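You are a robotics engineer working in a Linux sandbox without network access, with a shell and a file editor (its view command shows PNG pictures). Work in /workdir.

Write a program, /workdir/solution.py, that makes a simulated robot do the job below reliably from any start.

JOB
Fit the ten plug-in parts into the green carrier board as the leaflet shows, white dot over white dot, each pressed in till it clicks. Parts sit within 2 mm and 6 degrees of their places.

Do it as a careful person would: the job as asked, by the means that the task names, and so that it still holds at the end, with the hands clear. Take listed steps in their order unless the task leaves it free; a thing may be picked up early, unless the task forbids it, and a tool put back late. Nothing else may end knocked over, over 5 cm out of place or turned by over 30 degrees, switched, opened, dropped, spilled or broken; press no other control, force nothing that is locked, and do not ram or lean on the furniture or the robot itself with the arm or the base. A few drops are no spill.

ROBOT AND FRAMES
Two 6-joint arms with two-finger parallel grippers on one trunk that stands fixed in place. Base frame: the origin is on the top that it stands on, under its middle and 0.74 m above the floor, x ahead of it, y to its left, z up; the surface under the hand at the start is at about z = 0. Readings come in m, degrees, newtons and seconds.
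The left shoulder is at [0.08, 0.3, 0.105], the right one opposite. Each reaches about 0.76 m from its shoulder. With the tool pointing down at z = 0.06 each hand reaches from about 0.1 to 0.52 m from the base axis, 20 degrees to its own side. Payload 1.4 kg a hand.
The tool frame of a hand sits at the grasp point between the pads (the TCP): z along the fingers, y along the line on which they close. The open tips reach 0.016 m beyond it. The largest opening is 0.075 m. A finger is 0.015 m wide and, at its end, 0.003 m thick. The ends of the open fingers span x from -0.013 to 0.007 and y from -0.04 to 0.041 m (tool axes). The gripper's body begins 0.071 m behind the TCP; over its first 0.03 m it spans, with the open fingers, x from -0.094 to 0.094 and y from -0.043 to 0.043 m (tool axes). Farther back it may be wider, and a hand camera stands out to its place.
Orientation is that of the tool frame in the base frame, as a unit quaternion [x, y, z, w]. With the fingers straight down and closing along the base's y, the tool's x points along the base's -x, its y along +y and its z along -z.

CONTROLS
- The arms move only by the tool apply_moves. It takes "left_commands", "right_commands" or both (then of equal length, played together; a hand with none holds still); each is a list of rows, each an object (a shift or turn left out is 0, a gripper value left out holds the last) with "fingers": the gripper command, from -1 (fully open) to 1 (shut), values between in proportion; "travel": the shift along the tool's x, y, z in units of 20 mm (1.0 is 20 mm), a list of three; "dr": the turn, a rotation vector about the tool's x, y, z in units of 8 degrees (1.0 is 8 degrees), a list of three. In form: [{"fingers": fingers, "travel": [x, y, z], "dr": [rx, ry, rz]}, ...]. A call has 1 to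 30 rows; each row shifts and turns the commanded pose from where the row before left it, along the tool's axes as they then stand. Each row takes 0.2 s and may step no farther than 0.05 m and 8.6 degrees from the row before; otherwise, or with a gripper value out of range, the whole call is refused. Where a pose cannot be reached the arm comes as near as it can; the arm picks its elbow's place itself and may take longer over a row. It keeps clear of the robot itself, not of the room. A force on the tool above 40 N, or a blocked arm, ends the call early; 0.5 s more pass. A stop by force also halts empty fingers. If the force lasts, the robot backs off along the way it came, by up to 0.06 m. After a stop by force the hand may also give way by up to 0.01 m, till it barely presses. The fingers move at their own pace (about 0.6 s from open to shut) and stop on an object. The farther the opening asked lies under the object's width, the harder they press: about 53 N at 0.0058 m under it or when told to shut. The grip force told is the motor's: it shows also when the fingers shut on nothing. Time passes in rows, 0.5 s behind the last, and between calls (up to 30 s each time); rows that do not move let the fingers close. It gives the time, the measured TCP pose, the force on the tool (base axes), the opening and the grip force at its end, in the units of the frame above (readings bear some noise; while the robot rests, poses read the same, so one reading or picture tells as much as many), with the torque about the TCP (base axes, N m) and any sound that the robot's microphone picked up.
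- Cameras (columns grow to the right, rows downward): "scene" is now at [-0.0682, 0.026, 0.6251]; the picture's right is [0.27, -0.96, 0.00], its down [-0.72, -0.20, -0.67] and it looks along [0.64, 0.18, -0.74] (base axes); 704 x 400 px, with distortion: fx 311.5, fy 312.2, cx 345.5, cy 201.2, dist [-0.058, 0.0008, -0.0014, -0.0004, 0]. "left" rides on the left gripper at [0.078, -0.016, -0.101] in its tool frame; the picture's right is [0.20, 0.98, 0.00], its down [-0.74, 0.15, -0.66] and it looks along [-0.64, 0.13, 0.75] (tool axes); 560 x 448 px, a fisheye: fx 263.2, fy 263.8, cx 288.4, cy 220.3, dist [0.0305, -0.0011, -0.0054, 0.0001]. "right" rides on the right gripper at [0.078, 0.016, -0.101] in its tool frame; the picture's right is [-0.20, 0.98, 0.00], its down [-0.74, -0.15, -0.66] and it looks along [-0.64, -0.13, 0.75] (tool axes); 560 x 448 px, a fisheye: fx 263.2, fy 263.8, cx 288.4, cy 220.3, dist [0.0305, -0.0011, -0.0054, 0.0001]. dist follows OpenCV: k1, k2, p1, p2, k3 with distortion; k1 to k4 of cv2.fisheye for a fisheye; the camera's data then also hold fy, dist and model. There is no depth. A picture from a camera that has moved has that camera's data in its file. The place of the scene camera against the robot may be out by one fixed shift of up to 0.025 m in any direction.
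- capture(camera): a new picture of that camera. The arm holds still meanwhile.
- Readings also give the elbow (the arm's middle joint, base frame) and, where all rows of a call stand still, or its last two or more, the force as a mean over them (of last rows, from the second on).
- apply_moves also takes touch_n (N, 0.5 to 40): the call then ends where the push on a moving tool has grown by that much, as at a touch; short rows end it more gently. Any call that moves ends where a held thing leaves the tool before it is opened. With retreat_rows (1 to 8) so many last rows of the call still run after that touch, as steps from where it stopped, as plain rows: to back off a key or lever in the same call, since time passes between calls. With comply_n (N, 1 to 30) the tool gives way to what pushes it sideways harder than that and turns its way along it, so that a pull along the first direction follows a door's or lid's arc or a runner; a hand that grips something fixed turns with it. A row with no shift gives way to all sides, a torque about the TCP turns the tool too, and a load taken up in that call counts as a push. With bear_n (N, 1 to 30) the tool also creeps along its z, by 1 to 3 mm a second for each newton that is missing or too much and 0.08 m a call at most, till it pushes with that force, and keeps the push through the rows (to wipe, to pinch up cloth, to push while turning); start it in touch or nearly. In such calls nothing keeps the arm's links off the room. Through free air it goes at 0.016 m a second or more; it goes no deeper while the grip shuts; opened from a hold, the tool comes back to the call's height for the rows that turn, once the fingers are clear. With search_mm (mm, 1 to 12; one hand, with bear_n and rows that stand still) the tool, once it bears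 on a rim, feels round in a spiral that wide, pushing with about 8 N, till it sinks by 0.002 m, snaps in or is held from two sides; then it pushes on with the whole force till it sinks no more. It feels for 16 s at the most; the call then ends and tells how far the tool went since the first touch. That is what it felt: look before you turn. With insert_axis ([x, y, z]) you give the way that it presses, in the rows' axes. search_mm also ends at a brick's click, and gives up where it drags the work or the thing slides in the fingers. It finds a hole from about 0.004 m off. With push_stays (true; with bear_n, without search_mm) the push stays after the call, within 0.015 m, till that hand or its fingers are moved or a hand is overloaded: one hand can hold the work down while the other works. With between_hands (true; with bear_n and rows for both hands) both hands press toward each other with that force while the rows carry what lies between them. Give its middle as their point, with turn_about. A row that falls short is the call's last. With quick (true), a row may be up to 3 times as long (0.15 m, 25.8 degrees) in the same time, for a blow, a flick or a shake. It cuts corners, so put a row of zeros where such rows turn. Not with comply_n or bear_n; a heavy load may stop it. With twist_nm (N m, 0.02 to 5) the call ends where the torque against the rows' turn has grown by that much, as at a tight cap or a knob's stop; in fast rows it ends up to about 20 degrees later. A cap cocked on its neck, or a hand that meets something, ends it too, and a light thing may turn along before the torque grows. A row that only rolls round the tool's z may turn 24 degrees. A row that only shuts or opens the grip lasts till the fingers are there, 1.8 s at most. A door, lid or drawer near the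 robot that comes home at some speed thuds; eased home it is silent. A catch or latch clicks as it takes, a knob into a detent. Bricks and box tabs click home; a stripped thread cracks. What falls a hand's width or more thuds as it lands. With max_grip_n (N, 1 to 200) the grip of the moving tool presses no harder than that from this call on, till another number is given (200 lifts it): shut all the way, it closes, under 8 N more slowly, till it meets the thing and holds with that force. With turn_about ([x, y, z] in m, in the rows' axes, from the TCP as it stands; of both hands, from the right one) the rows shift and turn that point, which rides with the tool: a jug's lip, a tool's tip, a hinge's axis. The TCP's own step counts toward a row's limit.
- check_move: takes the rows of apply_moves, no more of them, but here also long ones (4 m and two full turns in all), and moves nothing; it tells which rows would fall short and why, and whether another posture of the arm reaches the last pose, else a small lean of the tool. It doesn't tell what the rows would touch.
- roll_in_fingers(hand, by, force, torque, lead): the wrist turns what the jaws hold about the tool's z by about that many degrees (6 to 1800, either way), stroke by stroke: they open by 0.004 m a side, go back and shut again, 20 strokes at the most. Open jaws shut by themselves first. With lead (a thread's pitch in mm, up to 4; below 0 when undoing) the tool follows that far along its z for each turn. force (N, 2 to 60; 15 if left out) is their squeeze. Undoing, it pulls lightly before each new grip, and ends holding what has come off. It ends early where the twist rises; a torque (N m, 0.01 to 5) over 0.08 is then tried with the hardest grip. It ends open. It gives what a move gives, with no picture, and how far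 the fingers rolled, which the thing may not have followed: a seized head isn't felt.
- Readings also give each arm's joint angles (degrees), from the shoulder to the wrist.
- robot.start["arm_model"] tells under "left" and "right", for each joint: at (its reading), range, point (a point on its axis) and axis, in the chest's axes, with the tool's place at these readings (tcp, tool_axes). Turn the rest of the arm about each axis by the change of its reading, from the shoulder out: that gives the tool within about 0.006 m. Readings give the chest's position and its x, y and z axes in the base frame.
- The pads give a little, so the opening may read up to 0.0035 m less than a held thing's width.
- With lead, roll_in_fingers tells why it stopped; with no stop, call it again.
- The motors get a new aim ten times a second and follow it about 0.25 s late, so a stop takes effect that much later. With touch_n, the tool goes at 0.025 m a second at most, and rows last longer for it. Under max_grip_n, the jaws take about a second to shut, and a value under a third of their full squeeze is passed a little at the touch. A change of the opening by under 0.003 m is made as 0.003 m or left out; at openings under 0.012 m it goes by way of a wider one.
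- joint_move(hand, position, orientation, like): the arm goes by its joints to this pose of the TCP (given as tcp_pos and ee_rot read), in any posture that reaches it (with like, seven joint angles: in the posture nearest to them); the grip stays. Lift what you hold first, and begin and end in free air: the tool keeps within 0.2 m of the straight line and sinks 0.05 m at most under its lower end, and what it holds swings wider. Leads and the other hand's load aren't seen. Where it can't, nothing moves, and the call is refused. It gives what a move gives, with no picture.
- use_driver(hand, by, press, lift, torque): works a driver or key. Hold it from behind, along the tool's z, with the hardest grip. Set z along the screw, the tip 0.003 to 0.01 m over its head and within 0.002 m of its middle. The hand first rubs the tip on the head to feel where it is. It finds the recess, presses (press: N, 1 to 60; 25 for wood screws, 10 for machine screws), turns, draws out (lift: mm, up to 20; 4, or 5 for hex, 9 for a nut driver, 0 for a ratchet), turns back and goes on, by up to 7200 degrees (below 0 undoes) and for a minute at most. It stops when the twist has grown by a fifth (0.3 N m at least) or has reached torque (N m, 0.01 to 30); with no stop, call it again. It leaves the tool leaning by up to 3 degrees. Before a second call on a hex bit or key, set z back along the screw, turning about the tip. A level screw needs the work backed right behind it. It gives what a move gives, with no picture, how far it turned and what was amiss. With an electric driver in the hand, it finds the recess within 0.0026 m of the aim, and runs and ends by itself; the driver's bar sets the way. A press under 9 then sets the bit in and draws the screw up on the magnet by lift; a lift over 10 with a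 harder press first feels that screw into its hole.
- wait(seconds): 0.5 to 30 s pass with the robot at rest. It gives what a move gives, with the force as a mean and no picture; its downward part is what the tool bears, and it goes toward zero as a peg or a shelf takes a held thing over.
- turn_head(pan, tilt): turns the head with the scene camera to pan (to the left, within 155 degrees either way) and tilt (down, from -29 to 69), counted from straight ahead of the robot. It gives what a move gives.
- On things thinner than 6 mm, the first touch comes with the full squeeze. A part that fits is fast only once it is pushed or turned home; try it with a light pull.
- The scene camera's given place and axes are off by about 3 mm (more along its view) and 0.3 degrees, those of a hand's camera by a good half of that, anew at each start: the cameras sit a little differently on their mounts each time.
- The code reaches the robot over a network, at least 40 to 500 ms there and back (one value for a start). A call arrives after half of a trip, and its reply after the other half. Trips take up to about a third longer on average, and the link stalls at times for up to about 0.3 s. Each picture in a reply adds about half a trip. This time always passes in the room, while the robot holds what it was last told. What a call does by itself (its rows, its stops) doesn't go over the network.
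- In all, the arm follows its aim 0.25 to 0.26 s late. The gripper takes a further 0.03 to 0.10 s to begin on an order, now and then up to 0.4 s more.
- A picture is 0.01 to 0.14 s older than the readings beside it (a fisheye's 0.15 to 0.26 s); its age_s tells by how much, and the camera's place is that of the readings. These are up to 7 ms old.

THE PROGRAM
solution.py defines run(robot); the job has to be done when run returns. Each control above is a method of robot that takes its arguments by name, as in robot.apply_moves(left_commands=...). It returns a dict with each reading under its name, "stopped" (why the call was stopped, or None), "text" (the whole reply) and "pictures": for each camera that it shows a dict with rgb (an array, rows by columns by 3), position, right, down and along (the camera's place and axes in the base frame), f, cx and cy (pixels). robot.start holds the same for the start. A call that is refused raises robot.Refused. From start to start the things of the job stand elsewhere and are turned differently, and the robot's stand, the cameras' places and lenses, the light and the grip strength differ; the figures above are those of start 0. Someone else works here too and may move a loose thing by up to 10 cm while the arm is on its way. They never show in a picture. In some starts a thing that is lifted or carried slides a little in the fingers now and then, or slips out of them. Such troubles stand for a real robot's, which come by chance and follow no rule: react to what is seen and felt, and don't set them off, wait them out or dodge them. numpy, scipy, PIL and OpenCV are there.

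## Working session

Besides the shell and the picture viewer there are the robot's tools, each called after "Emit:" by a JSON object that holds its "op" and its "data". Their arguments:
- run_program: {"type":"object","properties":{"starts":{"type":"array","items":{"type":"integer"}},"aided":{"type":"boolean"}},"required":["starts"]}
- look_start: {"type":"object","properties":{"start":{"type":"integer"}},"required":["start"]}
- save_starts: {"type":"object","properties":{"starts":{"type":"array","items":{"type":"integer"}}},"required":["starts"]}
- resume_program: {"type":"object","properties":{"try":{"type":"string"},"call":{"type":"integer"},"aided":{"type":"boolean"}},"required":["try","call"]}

Start 0 reads:
time: 0.0
left_tcp_pos: [0.3982, 0.295, 0.1116]
left_ee_rot: [-0.002, 1.0, -0.005, -0.004]
left_wrist_force: [0.1, -0.1, 0.2]
left_torque: [0.0, -0.01, -0.01]
left_width: 0.075
left_gripper_force: 0.1
left_joint angles: [0.5, 25.0, 0.0, 77.1, 78.3, 89.4, 0.7]
left_elbow: [0.1921, 0.2989, 0.344]
right_tcp_pos: [0.3994, -0.2944, 0.1206]
right_ee_rot: [0.002, 1.0, 0.006, -0.007]
right_wrist_force: [-0.4, -0.3, 0.3]
right_torque: [0.01, -0.04, 0.0]
right_width: 0.075
right_gripper_force: 0.1
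right_joint angles: [0.5, 25.9, 0.0, 73.9, 81.1, 89.2, 0.7]
right_elbow: [0.1951, -0.2989, 0.343]
chest position: [-0.0001, 0.0002, 0.105]
chest axes: [[1.0, 0.0, 0.0], [0.0, 1.0, 0.0], [0.0, 0.0, 1.0]]
head pan, tilt: [15.8, 48.1]
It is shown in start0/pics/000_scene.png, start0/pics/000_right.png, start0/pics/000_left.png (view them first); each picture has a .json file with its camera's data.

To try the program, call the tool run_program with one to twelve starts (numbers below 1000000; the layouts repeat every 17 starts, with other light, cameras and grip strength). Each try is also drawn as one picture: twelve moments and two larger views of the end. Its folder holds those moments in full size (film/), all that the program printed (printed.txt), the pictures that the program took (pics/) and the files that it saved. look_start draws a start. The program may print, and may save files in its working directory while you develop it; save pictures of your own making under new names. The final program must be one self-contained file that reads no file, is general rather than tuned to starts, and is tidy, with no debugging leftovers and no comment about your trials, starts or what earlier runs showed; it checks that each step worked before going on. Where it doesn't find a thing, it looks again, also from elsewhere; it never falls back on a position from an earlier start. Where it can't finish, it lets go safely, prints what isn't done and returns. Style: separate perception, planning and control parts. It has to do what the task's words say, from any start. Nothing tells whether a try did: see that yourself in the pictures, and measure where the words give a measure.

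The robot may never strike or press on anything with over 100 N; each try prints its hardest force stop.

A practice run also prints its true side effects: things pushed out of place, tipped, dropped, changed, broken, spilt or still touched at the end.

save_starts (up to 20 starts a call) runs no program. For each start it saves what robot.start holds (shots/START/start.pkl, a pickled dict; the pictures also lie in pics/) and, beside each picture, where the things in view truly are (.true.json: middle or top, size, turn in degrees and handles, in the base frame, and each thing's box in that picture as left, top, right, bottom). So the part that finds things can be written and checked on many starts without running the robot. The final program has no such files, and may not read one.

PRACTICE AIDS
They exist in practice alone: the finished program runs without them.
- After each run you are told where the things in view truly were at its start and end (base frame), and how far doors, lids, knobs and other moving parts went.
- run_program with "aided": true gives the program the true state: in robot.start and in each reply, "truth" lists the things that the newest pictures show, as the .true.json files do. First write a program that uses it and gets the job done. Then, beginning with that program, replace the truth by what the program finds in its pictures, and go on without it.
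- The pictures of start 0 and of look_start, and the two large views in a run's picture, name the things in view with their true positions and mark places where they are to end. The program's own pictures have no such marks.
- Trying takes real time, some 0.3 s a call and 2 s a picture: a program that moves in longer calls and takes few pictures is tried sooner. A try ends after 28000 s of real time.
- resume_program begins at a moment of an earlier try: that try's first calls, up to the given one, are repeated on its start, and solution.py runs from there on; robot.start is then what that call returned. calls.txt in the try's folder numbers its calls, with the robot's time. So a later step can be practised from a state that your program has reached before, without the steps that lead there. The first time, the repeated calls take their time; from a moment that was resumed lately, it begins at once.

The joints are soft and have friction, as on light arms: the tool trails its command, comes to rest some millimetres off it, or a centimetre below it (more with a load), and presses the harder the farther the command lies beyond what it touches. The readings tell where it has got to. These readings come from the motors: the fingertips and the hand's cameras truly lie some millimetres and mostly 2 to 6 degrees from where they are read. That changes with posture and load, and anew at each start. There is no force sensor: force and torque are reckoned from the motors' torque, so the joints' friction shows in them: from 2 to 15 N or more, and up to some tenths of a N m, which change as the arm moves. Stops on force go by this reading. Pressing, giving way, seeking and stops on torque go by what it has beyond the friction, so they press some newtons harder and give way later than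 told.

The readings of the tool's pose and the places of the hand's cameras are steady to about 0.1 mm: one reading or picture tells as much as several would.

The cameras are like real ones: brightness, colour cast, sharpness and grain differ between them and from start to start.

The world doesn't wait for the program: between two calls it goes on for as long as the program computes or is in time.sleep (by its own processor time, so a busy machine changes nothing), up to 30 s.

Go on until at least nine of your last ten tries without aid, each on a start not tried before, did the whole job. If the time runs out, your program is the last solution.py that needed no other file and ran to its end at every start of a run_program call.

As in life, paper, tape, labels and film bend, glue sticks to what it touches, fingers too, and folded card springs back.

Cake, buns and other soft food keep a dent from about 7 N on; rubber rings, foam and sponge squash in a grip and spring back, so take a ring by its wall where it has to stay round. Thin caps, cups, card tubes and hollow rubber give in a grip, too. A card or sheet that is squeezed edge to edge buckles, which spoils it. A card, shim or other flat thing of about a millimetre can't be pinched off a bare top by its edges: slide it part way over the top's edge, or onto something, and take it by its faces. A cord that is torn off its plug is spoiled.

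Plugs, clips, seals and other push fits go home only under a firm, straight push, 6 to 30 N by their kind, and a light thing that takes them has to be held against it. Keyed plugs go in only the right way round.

```bash
cd /workdir; ls -laR . | head -50; cat start0/pics/*.json; nproc; free -g; python3 -V; python3 -c "import cv2, scipy, numpy; print(cv2.__version__, scipy.__version__, numpy.__version__)"; pip list 2>/dev/null
```

```text
.:
total 16
drwxr-xr-x  4 agent agent 4096 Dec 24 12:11 .
drwxr-xr-x 22 root  root  4096 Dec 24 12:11 ..
drwxr-xr-x  2 agent agent 4096 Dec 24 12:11 pics
drwxr-xr-x  3 agent agent 4096 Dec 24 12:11 start0

./pics:
total 8
drwxr-xr-x 2 agent agent 4096 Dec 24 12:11 .
drwxr-xr-x 4 agent agent 4096 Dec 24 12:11 ..

./start0:
total 12
drwxr-xr-x 3 agent agent 4096 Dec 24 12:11 .
drwxr-xr-x 4 agent agent 4096 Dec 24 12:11 ..
drwxr-xr-x 2 agent agent 4096 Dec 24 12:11 pics

./start0/pics:
total 1016
drwxr-xr-x 2 agent agent   4096 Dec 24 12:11 .
drwxr-xr-x 3 agent agent   4096 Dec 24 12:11 ..
-rw-r--r-- 1 agent agent    274 Jan  1  1970 000_left.json
-rw-r--r-- 1 agent agent 389704 Jan  1  1970 000_left.png
-rw-r--r-- 1 agent agent    276 Jan  1  1970 000_right.json
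-rw-r--r-- 1 agent agent 265325 Jan  1  1970 000_right.png
-rw-r--r-- 1 agent agent    277 Jan  1  1970 000_scene.json
-rw-r--r-- 1 agent agent 358219 Jan  1  1970 000_scene.png
{"position": [0.3217, 0.28, 0.2128], "right": [-0.2055, 0.9786, -0.0089], "down": [0.7418, 0.1617, 0.6508], "along": [0.6383, 0.1271, -0.7593], "f": 263.2, "cx": 288.4, "cy": 220.3, "fy": 263.8, "dist": [0.0305, -0.0011, -0.0054, 0.0001], "model": "fisheye", "age_s": 0.234}{"position": [0.3229, -0.279, 0.2239], "right": [0.2067, 0.9783, 0.0096], "down": [0.7472, -0.1642, 0.6441], "along": [0.6317, -0.1259, -0.7649], "f": 263.2, "cx": 288.4, "cy": 220.3, "fy": 263.8, "dist": [0.0305, -0.0011, -0.0054, 0.0001], "model": "fisheye", "age_s": 0.166}{"position": [-0.0682, 0.026, 0.6251], "right": [0.2727, -0.9621, 0.0], "down": [-0.7159, -0.2029, -0.6681], "along": [0.6428, 0.1822, -0.7441], "f": 311.5, "cx": 345.5, "cy": 201.2, "fy": 312.2, "dist": [-0.058, 0.0008, -0.0014, -0.0004, 0], "model": "radial", "age_s": 0.027}2
               total        used        free      shared  buff/cache   available
Mem:               3           0           3           0           0           3
Swap:              0           0           0
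Python 3.13.15
4.12.0 1.16.1 2.3.5
```

View /workdir/start0/pics/000_scene.png

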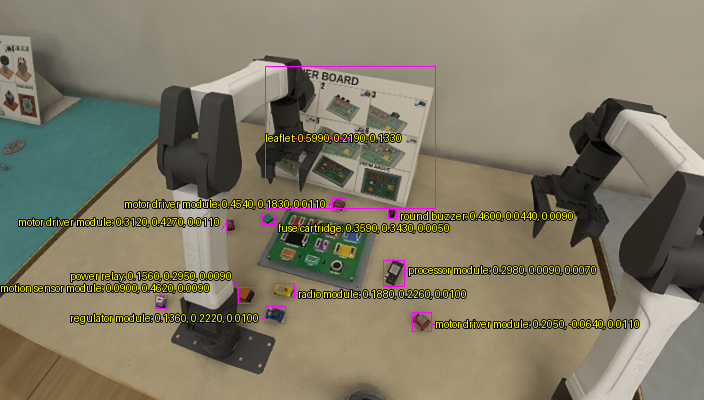

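View /workdir/start0/pics/000_right.png

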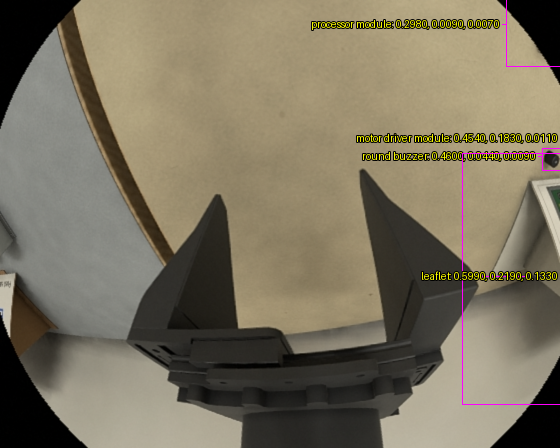

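View /workdir/start0/pics/000_left.png

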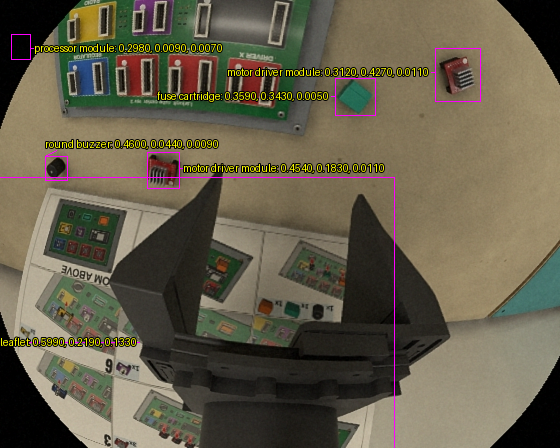

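Emit:
{"op": "save_starts", "data": {"starts": [0,1,2,3,4,5,6,7,8,9,10,11,12,13,14,15,16]}}

```text
shots/0: start.pkl, pics/000_scene.true.json, pics/000_right.true.json, pics/000_left.true.json
shots/1: start.pkl, pics/000_scene.true.json, pics/000_right.true.json, pics/000_left.true.json
shots/2: start.pkl, pics/000_scene.true.json, pics/000_right.true.json, pics/000_left.true.json
shots/3: start.pkl, pics/000_scene.true.json, pics/000_right.true.json, pics/000_left.true.json
shots/4: start.pkl, pics/000_scene.true.json, pics/000_right.true.json, pics/000_left.true.json
shots/5: start.pkl, pics/000_scene.true.json, pics/000_right.true.json, pics/000_left.true.json
shots/6: start.pkl, pics/000_scene.true.json, pics/000_right.true.json, pics/000_left.true.json
shots/7: start.pkl, pics/000_scene.true.json, pics/000_right.true.json, pics/000_left.true.json
shots/8: start.pkl, pics/000_scene.true.json, pics/000_right.true.json, pics/000_left.true.json
shots/9: start.pkl, pics/000_scene.true.json, pics/000_right.true.json, pics/000_left.true.json
shots/10: start.pkl, pics/000_scene.true.json, pics/000_right.true.json, pics/000_left.true.json
shots/11: start.pkl, pics/000_scene.true.json, pics/000_right.true.json, pics/000_left.true.json
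shots/12: start.pkl, pics/000_scene.true.json, pics/000_right.true.json, pics/000_left.true.json
shots/13: start.pkl, pics/000_scene.true.json, pics/000_right.true.json, pics/000_left.true.json
shots/14: start.pkl, pics/000_scene.true.json, pics/000_right.true.json, pics/000_left.true.json
shots/15: start.pkl, pics/000_scene.true.json, pics/000_right.true.json, pics/000_left.true.json
shots/16: start.pkl, pics/000_scene.true.json, pics/000_right.true.json, pics/000_left.true.json
```

Emit:
{"op": "look_start", "data": {"start": 1}}

```text
time: 0.0
left_tcp_pos: [0.3993, 0.2944, 0.1214]
left_ee_rot: [-0.002, 1.0, -0.006, -0.001]
left_wrist_force: [0.0, 0.6, 1.2]
left_torque: [0.01, -0.01, 0.0]
left_width: 0.075
left_gripper_force: 0.1
left_joint angles: [0.5, 25.1, 0.0, 74.7, 80.3, 89.3, 0.7]
left_elbow: [0.1922, 0.2991, 0.344]
right_tcp_pos: [0.3983, -0.295, 0.1209]
right_ee_rot: [0.0, 1.0, 0.005, -0.01]
right_wrist_force: [0.0, 0.1, 0.3]
right_torque: [-0.01, -0.03, -0.03]
right_width: 0.075
right_gripper_force: 0.0
right_joint angles: [0.6, 25.9, 0.0, 73.8, 81.4, 89.5, 0.5]
right_elbow: [0.1949, -0.299, 0.342]
chest position: [-0.0001, -0.0, 0.1051]
chest axes: [[1.0, 0.0, 0.0], [0.0, 1.0, 0.0], [0.0, 0.0, 1.0]]
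head pan, tilt: [-16.6, 57.1]
pictures: runs/002_start1/pics/000_scene.png, runs/002_start1/pics/000_right.png, runs/002_start1/pics/000_left.png
```

```bash
cd /workdir; cat shots/0/pics/000_scene.true.json; echo; cat shots/0/pics/000_left.true.json | head -c 1500; echo; python3 -c "
import pickle
d=pickle.load(open('shots/0/start.pkl','rb'))
for k,v in d.items():
    if k=='pictures':
        for c,p in v.items(): print(c,{a:(b if a!='rgb' else b.shape) for a,b in p.items()})
    else: print(k, repr(v))
"
```

```text
{"time_s": 0.0, "things": [{"name": "motor driver module", "centre": [0.454, 0.183, 0.011], "size": [0.028, 0.024, 0.021], "yaw": 81.0, "tilt": 0, "foot_top_z": [0.0, 0.021], "box": [332, 198, 345, 211]}, {"name": "motor driver module", "centre": [0.312, 0.427, 0.011], "size": [0.028, 0.024, 0.021], "yaw": -140.0, "tilt": 0, "foot_top_z": [0.0, 0.021], "box": [226, 219, 235, 231]}, {"name": "motor driver module", "centre": [0.205, -0.064, 0.011], "size": [0.028, 0.024, 0.021], "yaw": 59.0, "tilt": 0, "foot_top_z": [0.0, 0.021], "box": [412, 312, 431, 331]}, {"name": "regulator module", "centre": [0.136, 0.222, 0.01], "size": [0.034, 0.022, 0.02], "yaw": 90.0, "tilt": 0, "foot_top_z": [0.0, 0.02], "box": [265, 306, 285, 323]}, {"name": "processor module", "centre": [0.298, 0.009, 0.007], "size": [0.056, 0.026, 0.014], "yaw": 168.0, "tilt": 0, "foot_top_z": [0.0, 0.014], "box": [383, 260, 404, 286]}, {"name": "motion sensor module", "centre": [0.09, 0.462, 0.009], "size": [0.022, 0.018, 0.018], "yaw": 8.0, "tilt": 0, "foot_top_z": [0.0, 0.018], "box": [155, 295, 167, 308]}, {"name": "radio module", "centre": [0.188, 0.226, 0.01], "size": [0.038, 0.02, 0.02], "yaw": -91.0, "tilt": 0, "foot_top_z": [0.0, 0.02], "box": [273, 283, 294, 297]}, {"name": "power relay",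 "centre": [0.156, 0.295, 0.009], "size": [0.024, 0.018, 0.025], "yaw": 177.0, "tilt": 90, "foot_top_z": [0.0, 0.018], "box": [238, 287, 255, 303]}, {"name": "fuse cartridge", "centre": [0.359, 0.343, 0.005], "size": [0.022, 0.01, 0.02], "yaw": 67.0, "tilt": 90, "foot_top_z": [0.0, 0.01], "box": [262, 213, 274, 224]}, {"name": "round buzzer", "centre": [0.46, 0.044, 0.009], "size": [0.018, 0.018, 0.017], "yaw": -158.0, "tilt": 0, "foot_top_z": [0.0, 0.017], "box": [388, 209, 396, 218]}, {"name": "leaflet", "centre": [0.599, 0.219, 0.133], "size": [0.42, 0.193, 0.265], "yaw": -93.0, "tilt": 0, "foot_top_z": [0.0, 0.265], "box": [265, 66, 435, 208]}]}
{"time_s": 0.0, "things": [{"name": "motor driver module", "centre": [0.454, 0.183, 0.011], "size": [0.028, 0.024, 0.021], "yaw": 81.0, "tilt": 0, "foot_top_z": [0.0, 0.021], "box": [147, 152, 179, 188]}, {"name": "motor driver module", "centre": [0.312, 0.427, 0.011], "size": [0.028, 0.024, 0.021], "yaw": -140.0, "tilt": 0, "foot_top_z": [0.0, 0.021], "box": [435, 48, 480, 101]}, {"name": "motor driver module", "centre": [0.205, -0.064, 0.011], "size": [0.028, 0.024, 0.021], "yaw": 59.0, "tilt": 0, "foot_top_z": [0.0, 0.021]}, {"name": "regulator module", "centre": [0.136, 0.222, 0.01], "size": [0.034, 0.022, 0.02], "yaw": 90.0, "tilt": 0, "foot_top_z": [0.0, 0.02]}, {"name": "processor module", "centre": [0.298, 0.009, 0.007], "size": [0.056, 0.026, 0.014], "yaw": 168.0, "tilt": 0, "foot_top_z": [0.0, 0.014], "box": [11, 34, 30, 59]}, {"name": "motion sensor module", "centre": [0.09, 0.462, 0.009], "size": [0.022, 0.018, 0.018], "yaw": 8.0, "tilt": 0, "foot_top_z": [0.0, 0.018]}, {"name": "radio module", "centre": [0.188, 0.226, 0.01], "size": [0.038, 0.02, 0.02], "yaw": -91.0, "tilt": 0, "foot_top_z": [0.0, 0.02]}, {"name":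 "power relay", "centre": [0.156, 0.295, 0.009], "size": [0.024, 0.018, 0.025], "yaw": 177.0, "tilt": 90, "foot_top_z": [0.0, 0.018]}, {"name": "fuse cartridge", "centre": [0.359, 0.343, 0.005], "size": [0.022, 0.01, 0.02], "yaw": 67.0, "tilt": 90, "foot_top_z": [0.0, 0.01], "box": [335, 78, 375, 115]}, {"name": "round buzzer", "centre": [0.46, 0.044, 0.
stopped None
text 'time: 0.0\nleft_tcp_pos: [0.3982, 0.295, 0.1116]\nleft_ee_rot: [-0.002, 1.0, -0.005, -0.004]\nleft_wrist_force: [0.1, -0.1, 0.2]\nleft_torque: [0.0, -0.01, -0.01]\nleft_width: 0.075\nleft_gripper_force: 0.1\nleft_joint angles: [0.5, 25.0, 0.0, 77.1, 78.3, 89.4, 0.7]\nleft_elbow: [0.1921, 0.2989, 0.344]\nright_tcp_pos: [0.3994, -0.2944, 0.1206]\nright_ee_rot: [0.002, 1.0, 0.006, -0.007]\nright_wrist_force: [-0.4, -0.3, 0.3]\nright_torque: [0.01, -0.04, 0.0]\nright_width: 0.075\nright_gripper_force: 0.1\nright_joint angles: [0.5, 25.9, 0.0, 73.9, 81.1, 89.2, 0.7]\nright_elbow: [0.1951, -0.2989, 0.343]\nchest position: [-0.0001, 0.0002, 0.105]\nchest axes: [[1.0, 0.0, 0.0], [0.0, 1.0, 0.0], [0.0, 0.0, 1.0]]\nhead pan, tilt: [15.8, 48.1]'
time 0.0
left_tcp_pos [0.3982, 0.295, 0.1116]
left_ee_rot [-0.002, 1.0, -0.005, -0.004]
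left_wrist_force [0.1, -0.1, 0.2]
left_torque [0.0, -0.01, -0.01]
left_width 0.075
left_gripper_force 0.1
left_joint angles [0.5, 25.0, 0.0, 77.1, 78.3, 89.4, 0.7]
left_elbow [0.1921, 0.2989, 0.344]
right_tcp_pos [0.3994, -0.2944, 0.1206]
right_ee_rot [0.002, 1.0, 0.006, -0.007]
right_wrist_force [-0.4, -0.3, 0.3]
right_torque [0.01, -0.04, 0.0]
right_width 0.075
right_gripper_force 0.1
right_joint angles [0.5, 25.9, 0.0, 73.9, 81.1, 89.2, 0.7]
right_elbow [0.1951, -0.2989, 0.343]
chest position [-0.0001, 0.0002, 0.105]
chest axes [[1.0, 0.0, 0.0], [0.0, 1.0, 0.0], [0.0, 0.0, 1.0]]
head pan, tilt [15.8, 48.1]
scene {'position': array([-0.0682,  0.026 ,  0.6251]), 'right': array([ 0.2727, -0.9621,  0.    ]), 'down': array([-0.7159, -0.2029, -0.6681]), 'along': array([ 0.6428,  0.1822, -0.7441]), 'f': 311.5, 'cx': 345.5, 'cy': 201.2, 'fy': 312.2, 'dist': array([-0.058 ,  0.0008, -0.0014, -0.0004,  0.    ]), 'model': 'radial', 'age_s': 0.027, 'rgb': (400, 704, 3)}
right {'position': array([ 0.3229, -0.279 ,  0.2239]), 'right': array([0.2067, 0.9783, 0.0096]), 'down': array([ 0.7472, -0.1642,  0.6441]), 'along': array([ 0.6317, -0.1259, -0.7649]), 'f': 263.2, 'cx': 288.4, 'cy': 220.3, 'fy': 263.8, 'dist': array([ 0.0305, -0.0011, -0.0054,  0.0001]), 'model': 'fisheye', 'age_s': 0.166, 'rgb': (448, 560, 3)}
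left {'position': array([0.3217, 0.28  , 0.2128]), 'right': array([-0.2055,  0.9786, -0.0089]), 'down': array([0.7418, 0.1617, 0.6508]), 'along': array([ 0.6383,  0.1271, -0.7593]), 'f': 263.2, 'cx': 288.4, 'cy': 220.3, 'fy': 263.8, 'dist': array([ 0.0305, -0.0011, -0.0054,  0.0001]), 'model': 'fisheye', 'age_s': 0.234, 'rgb': (448, 560, 3)}
arm_model {'left': {'at': [0.47, 25.01, 0.0, 77.08, 78.26, 89.43, 0.66], 'range': [[-148.0, 173.0], [-88.0, 118.0], [0.0, 0.0], [2.0, 175.0], [-88.0, 88.0], [2.0, 178.0], [-118.0, 118.0]], 'point': [[0.06, 0.3, -0.0409], [0.08, 0.2998, 0.0], [0.08, 0.2998, 0.0], [0.1916, 0.2989, 0.2393], [0.4437, 0.2968, 0.2467], [0.4828, 0.2966, 0.1724], [0.4431, 0.2965, 0.1374]], 'axis': [[0.0, 0.0, -1.0], [0.0081, 1.0, 0.0], [0.0, 0.0, 0.0], [0.0081, 1.0, 0.0], [0.0081, 1.0, 0.0], [1.0, -0.0081, -0.0061], [0.0062, 0.01, 0.9999]], 'slides': [False, False, False, False, False, False, False], 'tcp': [0.3983, 0.2951, 0.0066], 'tool_axes': [[-1.0, -0.0033, 0.0062], [-0.0034, 0.9999, -0.0099], [-0.0062, -0.01, -0.9999]]}, 'right': {'at': [0.51, 25.88, 0.0, 73.88, 81.07, 89.25, 0.68], 'range': [[-148.0, 173.0], [-88.0, 118.0], [0.0, 0.0], [2.0, 175.0], [-88.0, 88.0], [2.0, 178.0], [-118.0, 118.0]], 'point': [[0.06, -0.3, -0.0409], [0.08, -0.2998, 0.0], [0.08, -0.2998, 0.0], [0.1952, -0.2988, 0.2376], [0.4468, -0.2965, 0.2552], [0.4853, -0.2962, 0.1806], [0.4453, -0.2961, 0.1459]], 'axis': [[0.0, 0.0, 1.0], [-0.0089, 1.0, 0.0], [0.0, 0.0, 0.0], [-0.0089, 1.0, 0.0], [-0.0089, 1.0, 0.0], [-0.9999, -0.0089, 0.0144], [-0.0145, 0.013, -0.9998]], 'slides': [False, False, False, False, False, False, False], 'tcp': [0.3994, -0.2943, 0.0156], 'tool_axes': [[-0.9999, 0.0029, 0.0145], [0.0031, 0.9999, 0.0129], [-0.0145, 0.013, -0.9998]]}}
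```

View /workdir/runs/002_start1/pics/000_scene.png

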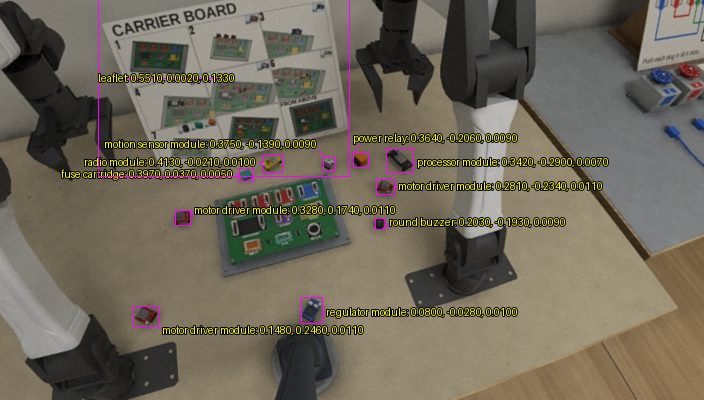

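```bash
cd /workdir; python3 -c "
import json,pickle
for s in range(17):
    t=json.load(open(f'shots/{s}/pics/000_scene.true.json'))
    d=pickle.load(open(f'shots/{s}/start.pkl','rb'))
    print('==',s,d['head pan, tilt'],d['pictures']['scene']['position'],d['left_tcp_pos'],d['right_tcp_pos'])
    for x in t['things']:
        print('   ',x['name'],x['centre'],x['size'],x['yaw'],x['tilt'],x['foot_top_z'], 'box' in x, {k:v for k,v in x.items() if k not in ('name','centre','size','yaw','tilt','foot_top_z','box')} or '')
"
python3 -c "
import pickle,numpy as np
from PIL import Image
ims=[pickle.load(open(f'shots/{s}/start.pkl','rb'))['pictures']['scene']['rgb'] for s in range(17)]
for k in range(3):
    x=ims[k*6:k*6+6]
    while len(x)<6: x.append(x[0]*0)
    Image.fromarray(np.vstack([np.hstack(x[i:i+2]) for i in (0,2,4)])).save(f'pics/mont{k}.png')
"
```

```text
== 0 [15.8, 48.1] [-0.0682  0.026   0.6251] [0.3982, 0.295, 0.1116] [0.3994, -0.2944, 0.1206]
    motor driver module [0.454, 0.183, 0.011] [0.028, 0.024, 0.021] 81.0 0 [0.0, 0.021] True 
    motor driver module [0.312, 0.427, 0.011] [0.028, 0.024, 0.021] -140.0 0 [0.0, 0.021] True 
    motor driver module [0.205, -0.064, 0.011] [0.028, 0.024, 0.021] 59.0 0 [0.0, 0.021] True 
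    regulator module [0.136, 0.222, 0.01] [0.034, 0.022, 0.02] 90.0 0 [0.0, 0.02] True 
    processor module [0.298, 0.009, 0.007] [0.056, 0.026, 0.014] 168.0 0 [0.0, 0.014] True 
    motion sensor module [0.09, 0.462, 0.009] [0.022, 0.018, 0.018] 8.0 0 [0.0, 0.018] True 
    radio module [0.188, 0.226, 0.01] [0.038, 0.02, 0.02] -91.0 0 [0.0, 0.02] True 
    power relay [0.156, 0.295, 0.009] [0.024, 0.018, 0.025] 177.0 90 [0.0, 0.018] True 
    fuse cartridge [0.359, 0.343, 0.005] [0.022, 0.01, 0.02] 67.0 90 [0.0, 0.01] True 
    round buzzer [0.46, 0.044, 0.009] [0.018, 0.018, 0.017] -158.0 0 [0.0, 0.017] True 
    leaflet [0.599, 0.219, 0.133] [0.42, 0.193, 0.265] -93.0 0 [0.0, 0.265] True 
== 1 [-16.6, 57.1] [-0.08   -0.0238  0.611 ] [0.3993, 0.2944, 0.1214] [0.3983, -0.295, 0.1209]
    motor driver module [0.328, 0.174, 0.011] [0.028, 0.024, 0.021] 88.0 0 [0.0, 0.021] True 
    motor driver module [0.148, 0.246, 0.011] [0.028, 0.024, 0.021] -128.0 0 [0.0, 0.021] True 
    motor driver module [0.281, -0.234, 0.011] [0.028, 0.024, 0.021] -136.0 0 [0.0, 0.021] True 
    regulator module [0.08, -0.028, 0.01] [0.034, 0.022, 0.02] -45.0 0 [0.0, 0.02] True 
    processor module [0.342, -0.29, 0.007] [0.056, 0.026, 0.014] 20.0 0 [0.0, 0.014] True 
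    motion sensor module [0.375, -0.139, 0.009] [0.022, 0.018, 0.018] -56.0 0 [0.0, 0.018] True 
    radio module [0.413, -0.021, 0.01] [0.038, 0.02, 0.02] 116.0 0 [0.0, 0.02] True 
    power relay [0.364, -0.206, 0.009] [0.024, 0.018, 0.025] 20.0 90 [0.0, 0.018] True 
    fuse cartridge [0.397, 0.037, 0.005] [0.022, 0.01, 0.02] 106.0 90 [0.0, 0.01] True 
    round buzzer [0.203, -0.193, 0.009] [0.018, 0.018, 0.017] -145.0 0 [0.0, 0.017] True 
    leaflet [0.551, 0.002, 0.133] [0.42, 0.193, 0.265] -88.0 0 [0.0, 0.265] True 
== 2 [46.8, 54.7] [-0.1006  0.0633  0.6145] [0.3954, 0.2942, 0.115] [0.3984, -0.2944, 0.1201]
    motor driver module [0.291, 0.455, 0.011] [0.028, 0.024, 0.021] 102.0 0 [0.0, 0.021] False 
    motor driver module [0.16, 0.228, 0.011] [0.028, 0.024, 0.021] -16.0 0 [0.0, 0.021] True 
    motor driver module [0.072, 0.114, 0.011] [0.028, 0.024, 0.021] -62.0 0 [0.0, 0.021] True 
    regulator module [0.463, 0.439, 0.01] [0.034, 0.022, 0.02] -69.0 0 [0.0, 0.02] True 
    processor module [0.134, 0.447, 0.007] [0.056, 0.026, 0.014] -33.0 0 [0.0, 0.014] True 
    motion sensor module [0.103, 0.57, 0.009] [0.022, 0.018, 0.018] 53.0 0 [0.0, 0.018] True 
    radio module [0.174, 0.003, 0.01] [0.038, 0.02, 0.02] -177.0 0 [0.0, 0.02] True 
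    power relay [0.456, 0.208, 0.009] [0.024, 0.018, 0.025] -12.0 90 [0.0, 0.018] True 
    fuse cartridge [0.482, 0.493, 0.005] [0.022, 0.01, 0.02] -63.0 90 [0.0, 0.01] False 
    round buzzer [0.415, 0.105, 0.009] [0.018, 0.018, 0.017] 65.0 0 [0.0, 0.017] True 
    leaflet [0.613, 0.294, 0.133] [0.42, 0.193, 0.265] -89.0 0 [0.0, 0.265] True 
== 3 [16.3, 60.0] [-0.0841  0.0221  0.6069] [0.399, 0.2952, 0.1145] [0.4008, -0.2947, 0.1201]
    motor driver module [0.421, 0.38, 0.011] [0.028, 0.024, 0.021] -156.0 0 [0.0, 0.021] True 
    motor driver module [0.119, 0.133, 0.011] [0.028, 0.024, 0.021] 112.0 0 [0.0, 0.021] True 
    motor driver module [0.416, -0.091, 0.011] [0.028, 0.024, 0.021] 100.0 0 [0.0, 0.021] True 
    regulator module [0.299, 0.334, 0.01] [0.034, 0.022, 0.02] -69.0 0 [0.0, 0.02] True 
    processor module [0.121, -0.133, 0.007] [0.056, 0.026, 0.014] 94.0 0 [0.0, 0.014] True 
    motion sensor module [0.159, 0.214, 0.009] [0.022, 0.018, 0.018] 79.0 0 [0.0, 0.018] True 
    radio module [0.35, 0.266, 0.01] [0.038, 0.02, 0.02] 77.0 0 [0.0, 0.02] True 
    power relay [0.168, 0.054, 0.009] [0.024, 0.018, 0.025] 115.0 90 [0.0, 0.018] True 
    round buzzer [0.204, -0.061, 0.009] [0.018, 0.018, 0.017] 90.0 0 [0.0, 0.017] True 
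    leaflet [0.612, 0.07, 0.133] [0.42, 0.193, 0.265] -90.0 0 [0.0, 0.265] True 
== 4 [5.2, 53.0] [-0.0712  0.0081  0.6172] [0.3983, 0.2943, 0.126] [0.3953, -0.2948, 0.1283]
    motor driver module [0.438, 0.19, 0.011] [0.028, 0.024, 0.021] 96.0 0 [0.0, 0.021] True 
    motor driver module [0.183, 0.24, 0.011] [0.028, 0.024, 0.021] -175.0 0 [0.0, 0.021] True 
    motor driver module [0.424, -0.142, 0.011] [0.028, 0.024, 0.021] 36.0 0 [0.0, 0.021] True 
    regulator module [0.333, -0.093, 0.01] [0.034, 0.022, 0.02] -92.0 0 [0.0, 0.02] True 
    processor module [0.175, 0.006, 0.007] [0.056, 0.026, 0.014] 48.0 0 [0.0, 0.014] True 
    motion sensor module [0.418, 0.323, 0.009] [0.022, 0.018, 0.018] -1.0 0 [0.0, 0.018] True 
    radio module [0.138, -0.179, 0.01] [0.038, 0.02, 0.02] -37.0 0 [0.0, 0.02] True 
    power relay [0.436, 0.083, 0.009] [0.024, 0.018, 0.025] -44.0 90 [0.0, 0.018] True 
    fuse cartridge [0.362, 0.237, 0.005] [0.022, 0.01, 0.02] 78.0 90 [0.0, 0.01] True 
    round buzzer [0.236, -0.108, 0.009] [0.018, 0.018, 0.017] 26.0 0 [0.0, 0.017] True 
    leaflet [0.594, 0.005, 0.133] [0.42, 0.193, 0.265] -96.0 0 [0.0, 0.265] True 
== 5 [-6.7, 61.8] [-0.0841 -0.0089  0.6045] [0.3984, 0.2952, 0.1253] [0.3974, -0.2958, 0.1263]
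    motor driver module [0.445, 0.041, 0.011] [0.028, 0.024, 0.021] 91.0 0 [0.0, 0.021] True 
    motor driver module [0.514, 0.354, 0.011] [0.028, 0.024, 0.021] 39.0 0 [0.0, 0.021] True 
    motor driver module [0.447, -0.179, 0.011] [0.028, 0.024, 0.021] -94.0 0 [0.0, 0.021] True 
    regulator module [0.467, 0.16, 0.01] [0.034, 0.022, 0.02] -159.0 0 [0.0, 0.02] True 
    processor module [0.131, -0.074, 0.007] [0.056, 0.026, 0.014] -33.0 0 [0.0, 0.014] True 
    motion sensor module [0.162, 0.102, 0.009] [0.022, 0.018, 0.018] -27.0 0 [0.0, 0.018] True 
    radio module [0.452, 0.098, 0.01] [0.038, 0.02, 0.02] -148.0 0 [0.0, 0.02] True 
    power relay [0.272, -0.238, 0.009] [0.024, 0.018, 0.025] 60.0 90 [0.0, 0.018] True 
    fuse cartridge [0.143, 0.059, 0.005] [0.022, 0.01, 0.02] -27.0 90 [0.0, 0.01] True 
    round buzzer [0.204, -0.112, 0.009] [0.018, 0.018, 0.017] -62.0 0 [0.0, 0.017] True 
    leaflet [0.611, 0.09, 0.133] [0.42, 0.193, 0.265] -90.0 0 [0.0, 0.265] True 
== 6 [0.3, 62.5] [-8.480e-02  4.000e-04  6.036e-01] [0.3991, 0.2947, 0.1161] [0.399, -0.2945, 0.121]
    motor driver module [0.129, -0.169, 0.011] [0.028, 0.024, 0.021] -113.0 0 [0.0, 0.021] True 
    motor driver module [0.385, 0.164, 0.011] [0.028, 0.024, 0.021] -126.0 0 [0.0, 0.021] True 
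    motor driver module [0.198, -0.15, 0.011] [0.028, 0.024, 0.021] -30.0 0 [0.0, 0.021] True 
    regulator module [0.125, 0.209, 0.01] [0.034, 0.022, 0.02] 67.0 0 [0.0, 0.02] True 
    processor module [0.171, -0.015, 0.007] [0.056, 0.026, 0.014] -165.0 0 [0.0, 0.014] True 
    motion sensor module [0.264, 0.21, 0.009] [0.022, 0.018, 0.018] 171.0 0 [0.0, 0.018] True 
    radio module [0.477, -0.104, 0.01] [0.038, 0.02, 0.02] 108.0 0 [0.0, 0.02] True 
    power relay [0.236, -0.28, 0.009] [0.024, 0.018, 0.025] 17.0 90 [0.0, 0.018] True 
    fuse cartridge [0.143, 0.124, 0.005] [0.022, 0.01, 0.02] 72.0 90 [0.0, 0.01] True 
    round buzzer [0.221, -0.22, 0.009] [0.018, 0.018, 0.017] 50.0 0 [0.0, 0.017] True 
    leaflet [0.617, -0.009, 0.133] [0.42, 0.193, 0.265] -90.0 0 [0.0, 0.265] True 
== 7 [13.4, 53.6] [-0.074   0.0204  0.6162] [0.3975, 0.2942, 0.1261] [0.3947, -0.2956, 0.1234]
    motor driver module [0.284, 0.17, 0.011] [0.028, 0.024, 0.021] -119.0 0 [0.0, 0.021] True 
    motor driver module [0.102, 0.169, 0.011] [0.028, 0.024, 0.021] -100.0 0 [0.0, 0.021] True 
    motor driver module [0.379, -0.23, 0.011] [0.028, 0.024, 0.021] 154.0 0 [0.0, 0.021] True 
    regulator module [0.16, -0.04, 0.01] [0.034, 0.022, 0.02] 28.0 0 [0.0, 0.02] True 
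    processor module [0.439, -0.183, 0.007] [0.056, 0.026, 0.014] -64.0 0 [0.0, 0.014] True 
    motion sensor module [0.472, 0.266, 0.009] [0.022, 0.018, 0.018] 94.0 0 [0.0, 0.018] True 
    radio module [0.264, -0.295, 0.01] [0.038, 0.02, 0.02] 169.0 0 [0.0, 0.02] True 
    power relay [0.318, -0.276, 0.009] [0.024, 0.018, 0.025] 121.0 90 [0.0, 0.018] True 
    fuse cartridge [0.445, 0.115, 0.005] [0.022, 0.01, 0.02] 96.0 90 [0.0, 0.01] True 
    round buzzer [0.268, -0.22, 0.009] [0.018, 0.018, 0.017] 124.0 0 [0.0, 0.017] True 
    leaflet [0.605, -0.07, 0.133] [0.42, 0.193, 0.265] -88.0 0 [0.0, 0.265] True 
== 8 [21.6, 59.4] [-0.0856  0.0295  0.6077] [0.3929, 0.2956, 0.1266] [0.3964, -0.2952, 0.1264]
    motor driver module [0.299, 0.547, 0.011] [0.028, 0.024, 0.021] 99.0 0 [0.0, 0.021] False 
    motor driver module [0.421, 0.313, 0.011] [0.028, 0.024, 0.021] 31.0 0 [0.0, 0.021] True 
    motor driver module [0.307, 0.093, 0.011] [0.028, 0.024, 0.021] -92.0 0 [0.0, 0.021] True 
    regulator module [0.119, 0.448, 0.01] [0.034, 0.022, 0.02] 84.0 0 [0.0, 0.02] True 
    processor module [0.349, 0.019, 0.007] [0.056, 0.026, 0.014] -58.0 0 [0.0, 0.014] True 
    motion sensor module [0.326, 0.599, 0.009] [0.022, 0.018, 0.018] 85.0 0 [0.0, 0.018] False 
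    radio module [0.188, 0.219, 0.01] [0.038, 0.02, 0.02] 110.0 0 [0.0, 0.02] True 
    power relay [0.122, 0.078, 0.009] [0.024, 0.018, 0.025] 67.0 90 [0.0, 0.018] True 
    fuse cartridge [0.454, 0.248, 0.005] [0.022, 0.01, 0.02] -33.0 90 [0.0, 0.01] True 
    round buzzer [0.364, 0.115, 0.009] [0.018, 0.018, 0.017] 113.0 0 [0.0, 0.017] True 
    leaflet [0.61, 0.315, 0.133] [0.42, 0.193, 0.265] -92.0 0 [0.0, 0.265] True 
== 9 [11.0, 58.4] [-0.0799  0.0155  0.6091] [0.3984, 0.2943, 0.1159] [0.3991, -0.2944, 0.1213]
    motor driver module [0.221, -0.091, 0.011] [0.028, 0.024, 0.021] -28.0 0 [0.0, 0.021] True 
    motor driver module [0.359, 0.269, 0.011] [0.028, 0.024, 0.021] 36.0 0 [0.0, 0.021] True 
    motor driver module [0.387, -0.085, 0.011] [0.028, 0.024, 0.021] 87.0 0 [0.0, 0.021] True 
    regulator module [0.446, 0.12, 0.01] [0.034, 0.022, 0.02] 133.0 0 [0.0, 0.02] True 
    processor module [0.172, 0.069, 0.007] [0.056, 0.026, 0.014] -127.0 0 [0.0, 0.014] True 
    motion sensor module [0.438, 0.254, 0.009] [0.022, 0.018, 0.018] -14.0 0 [0.0, 0.018] True 
    radio module [0.198, -0.161, 0.01] [0.038, 0.02, 0.02] 27.0 0 [0.0, 0.02] True 
    power relay [0.283, -0.137, 0.009] [0.024, 0.018, 0.025] -93.0 90 [0.0, 0.018] True 
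    fuse cartridge [0.451, 0.196, 0.005] [0.022, 0.01, 0.02] 95.0 90 [0.0, 0.01] True 
    round buzzer [0.389, -0.151, 0.009] [0.018, 0.018, 0.017] 37.0 0 [0.0, 0.017] True 
    leaflet [0.611, 0.09, 0.133] [0.42, 0.193, 0.265] -90.0 0 [0.0, 0.265] True 
== 10 [-12.6, 61.6] [-0.0851 -0.0167  0.6047] [0.399, 0.2949, 0.1244] [0.3978, -0.2951, 0.1257]
    motor driver module [0.181, 0.077, 0.011] [0.028, 0.024, 0.021] -55.0 0 [0.0, 0.021] True 
    motor driver module [0.303, 0.172, 0.011] [0.028, 0.024, 0.021] -66.0 0 [0.0, 0.021] True 
    motor driver module [0.45, -0.176, 0.011] [0.028, 0.024, 0.021] 142.0 0 [0.0, 0.021] True 
    regulator module [0.37, 0.18, 0.01] [0.034, 0.022, 0.02] -175.0 0 [0.0, 0.02] True 
    processor module [0.299, -0.372, 0.007] [0.056, 0.026, 0.014] -59.0 0 [0.0, 0.014] True 
    motion sensor module [0.438, -0.031, 0.009] [0.022, 0.018, 0.018] -177.0 0 [0.0, 0.018] True 
    radio module [0.297, -0.206, 0.01] [0.038, 0.02, 0.02] -143.0 0 [0.0, 0.02] True 
    power relay [0.379, -0.225, 0.009] [0.024, 0.018, 0.025] -36.0 90 [0.0, 0.018] True 
    fuse cartridge [0.076, 0.141, 0.005] [0.022, 0.01, 0.02] 16.0 90 [0.0, 0.01] True 
    round buzzer [0.096, -0.025, 0.009] [0.018, 0.018, 0.017] -5.0 0 [0.0, 0.017] True 
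    leaflet [0.608, 0.029, 0.133] [0.42, 0.193, 0.265] -91.0 0 [0.0, 0.265] True 
== 11 [-3.5, 61.6] [-0.0834 -0.0047  0.6048] [0.3919, 0.2954, 0.1209] [0.3981, -0.2946, 0.1227]
    motor driver module [0.16, 0.248, 0.011] [0.028, 0.024, 0.021] 167.0 0 [0.0, 0.021] True 
    motor driver module [0.359, -0.07, 0.011] [0.028, 0.024, 0.021] 149.0 0 [0.0, 0.021] True 
    regulator module [0.106, 0.19, 0.01] [0.034, 0.022, 0.02] -162.0 0 [0.0, 0.02] True 
    processor module [0.274, -0.131, 0.007] [0.056, 0.026, 0.014] 21.0 0 [0.0, 0.014] True 
    motion sensor module [0.258, 0.297, 0.009] [0.022, 0.018, 0.018] -131.0 0 [0.0, 0.018] True 
    radio module [0.135, -0.16, 0.01] [0.038, 0.02, 0.02] 26.0 0 [0.0, 0.02] True 
    power relay [0.368, 0.274, 0.009] [0.024, 0.018, 0.025] -78.0 90 [0.0, 0.018] True 
    fuse cartridge [0.4, 0.342, 0.005] [0.022, 0.01, 0.02] -34.0 90 [0.0, 0.01] True 
    round buzzer [0.353, -0.167, 0.009] [0.018, 0.018, 0.017] -136.0 0 [0.0, 0.017] True 
    leaflet [0.529, 0.057, 0.133] [0.42, 0.193, 0.265] -95.0 0 [0.0, 0.265] True 
== 12 [-15.9, 59.3] [-0.0829 -0.0219  0.6079] [0.3974, 0.2945, 0.1128] [0.4, -0.2959, 0.1192]
    motor driver module [0.165, -0.133, 0.011] [0.028, 0.024, 0.021] 42.0 0 [0.0, 0.021] True 
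    motor driver module [0.459, -0.119, 0.011] [0.028, 0.024, 0.021] 161.0 0 [0.0, 0.021] True 
    motor driver module [0.169, -0.016, 0.011] [0.028, 0.024, 0.021] -81.0 0 [0.0, 0.021] True 
    regulator module [0.45, 0.242, 0.01] [0.034, 0.022, 0.02] -129.0 0 [0.0, 0.02] True 
    processor module [0.295, -0.361, 0.007] [0.056, 0.026, 0.014] 6.0 0 [0.0, 0.014] True 
    motion sensor module [0.105, 0.034, 0.009] [0.022, 0.018, 0.018] -28.0 0 [0.0, 0.018] True 
    radio module [0.188, 0.078, 0.01] [0.038, 0.02, 0.02] 115.0 0 [0.0, 0.02] True 
    power relay [0.148, -0.225, 0.009] [0.024, 0.018, 0.025] -34.0 90 [0.0, 0.018] True 
    fuse cartridge [0.325, 0.093, 0.005] [0.022, 0.01, 0.02] -115.0 90 [0.0, 0.01] True 
    round buzzer [0.299, -0.245, 0.009] [0.018, 0.018, 0.017] 61.0 0 [0.0, 0.017] True 
    leaflet [0.596, -0.039, 0.133] [0.42, 0.193, 0.265] -88.0 0 [0.0, 0.265] True 
== 13 [27.6, 54.7] [-0.0831  0.0403  0.6145] [0.3983, 0.2941, 0.1256] [0.3981, -0.2957, 0.1217]
    motor driver module [0.183, 0.09, 0.011] [0.028, 0.024, 0.021] 87.0 0 [0.0, 0.021] True 
    motor driver module [0.337, 0.396, 0.011] [0.028, 0.024, 0.021] 83.0 0 [0.0, 0.021] True 
    motor driver module [0.337, -0.082, 0.011] [0.028, 0.024, 0.021] 106.0 0 [0.0, 0.021] True 
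    regulator module [0.229, 0.392, 0.01] [0.034, 0.022, 0.02] -48.0 0 [0.0, 0.02] False 
    processor module [0.461, 0.091, 0.007] [0.056, 0.026, 0.014] 139.0 0 [0.0, 0.014] True 
    motion sensor module [0.243, 0.291, 0.009] [0.022, 0.018, 0.018] 69.0 0 [0.0, 0.018] True 
    radio module [0.446, -0.067, 0.01] [0.038, 0.02, 0.02] -139.0 0 [0.0, 0.02] True 
    power relay [0.308, 0.272, 0.009] [0.024, 0.018, 0.025] 90.0 90 [0.0, 0.018] True 
    fuse cartridge [0.173, 0.207, 0.005] [0.022, 0.01, 0.02] 36.0 90 [0.0, 0.01] True 
    round buzzer [0.376, -0.159, 0.009] [0.018, 0.018, 0.017] -177.0 0 [0.0, 0.017] True 
    leaflet [0.615, 0.143, 0.133] [0.42, 0.193, 0.265] -89.0 0 [0.0, 0.265] True 
== 14 [9.1, 51.6] [-0.0701  0.0144  0.6194] [0.3942, 0.2945, 0.119] [0.3996, -0.2944, 0.1198]
    motor driver module [0.479, 0.135, 0.011] [0.028, 0.024, 0.021] -23.0 0 [0.0, 0.021] True 
    motor driver module [0.365, 0.292, 0.011] [0.028, 0.024, 0.021] -27.0 0 [0.0, 0.021] True 
    motor driver module [0.243, -0.244, 0.011] [0.028, 0.024, 0.021] 74.0 0 [0.0, 0.021] True 
    regulator module [0.47, 0.209, 0.01] [0.034, 0.022, 0.02] -19.0 0 [0.0, 0.02] True 
    processor module [0.408, -0.13, 0.007] [0.056, 0.026, 0.014] 40.0 0 [0.0, 0.014] True 
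    motion sensor module [0.431, 0.059, 0.009] [0.022, 0.018, 0.018] 155.0 0 [0.0, 0.018] True 
    radio module [0.298, -0.109, 0.01] [0.038, 0.02, 0.02] 99.0 0 [0.0, 0.02] True 
    power relay [0.167, 0.016, 0.009] [0.024, 0.018, 0.025] -125.0 90 [0.0, 0.018] True 
    fuse cartridge [0.264, 0.314, 0.005] [0.022, 0.01, 0.02] -133.0 90 [0.0, 0.01] True 
    round buzzer [0.391, -0.192, 0.009] [0.018, 0.018, 0.017] 137.0 0 [0.0, 0.017] True 
    leaflet [0.617, 0.062, 0.133] [0.42, 0.193, 0.265] -89.0 0 [0.0, 0.265] True 
== 15 [18.3, 49.9] [-0.0715  0.0292  0.6221] [0.3975, 0.2945, 0.1265] [0.3966, -0.2955, 0.1229]
    motor driver module [0.373, 0.151, 0.011] [0.028, 0.024, 0.021] -126.0 0 [0.0, 0.021] True 
    motor driver module [0.178, 0.192, 0.011] [0.028, 0.024, 0.021] 121.0 0 [0.0, 0.021] True 
    motor driver module [0.418, -0.226, 0.011] [0.028, 0.024, 0.021] 111.0 0 [0.0, 0.021] True 
    regulator module [0.34, 0.315, 0.01] [0.034, 0.022, 0.02] -137.0 0 [0.0, 0.02] True 
    processor module [0.222, -0.142, 0.007] [0.056, 0.026, 0.014] 84.0 0 [0.0, 0.014] True 
    motion sensor module [0.475, 0.013, 0.009] [0.022, 0.018, 0.018] -29.0 0 [0.0, 0.018] True 
    radio module [0.174, 0.014, 0.01] [0.038, 0.02, 0.02] -78.0 0 [0.0, 0.02] True 
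    power relay [0.443, -0.114, 0.009] [0.024, 0.018, 0.025] -23.0 90 [0.0, 0.018] True 
    fuse cartridge [0.462, 0.232, 0.005] [0.022, 0.01, 0.02] -24.0 90 [0.0, 0.01] True 
    round buzzer [0.194, -0.053, 0.009] [0.018, 0.018, 0.017] 62.0 0 [0.0, 0.017] True 
    leaflet [0.611, -0.01, 0.133] [0.42, 0.193, 0.265] -90.0 0 [0.0, 0.265] True 
== 16 [19.6, 49.8] [-0.072   0.0312  0.6224] [0.399, 0.2946, 0.1085] [0.3999, -0.295, 0.124]
    motor driver module [0.438, 0.311, 0.011] [0.028, 0.024, 0.021] 48.0 0 [0.0, 0.021] True 
    motor driver module [0.465, 0.243, 0.011] [0.028, 0.024, 0.021] 140.0 0 [0.0, 0.021] True 
    motor driver module [0.244, -0.13, 0.011] [0.028, 0.024, 0.021] -21.0 0 [0.0, 0.021] True 
    regulator module [0.323, 0.415, 0.01] [0.034, 0.022, 0.02] -80.0 0 [0.0, 0.02] True 
    processor module [0.253, -0.243, 0.007] [0.056, 0.026, 0.014] -153.0 0 [0.0, 0.014] True 
    motion sensor module [0.198, 0.221, 0.009] [0.022, 0.018, 0.018] -74.0 0 [0.0, 0.018] True 
    radio module [0.449, -0.121, 0.01] [0.038, 0.02, 0.02] -90.0 0 [0.0, 0.02] True 
    power relay [0.157, 0.027, 0.009] [0.024, 0.018, 0.025] 102.0 90 [0.0, 0.018] True 
    fuse cartridge [0.423, -0.003, 0.005] [0.022, 0.01, 0.02] 111.0 90 [0.0, 0.01] True 
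    round buzzer [0.37, -0.074, 0.009] [0.018, 0.018, 0.017] 125.0 0 [0.0, 0.017] True 
    leaflet [0.611, 0.09, 0.133] [0.42, 0.193, 0.265] -90.0 0 [0.0, 0.265] True 
```

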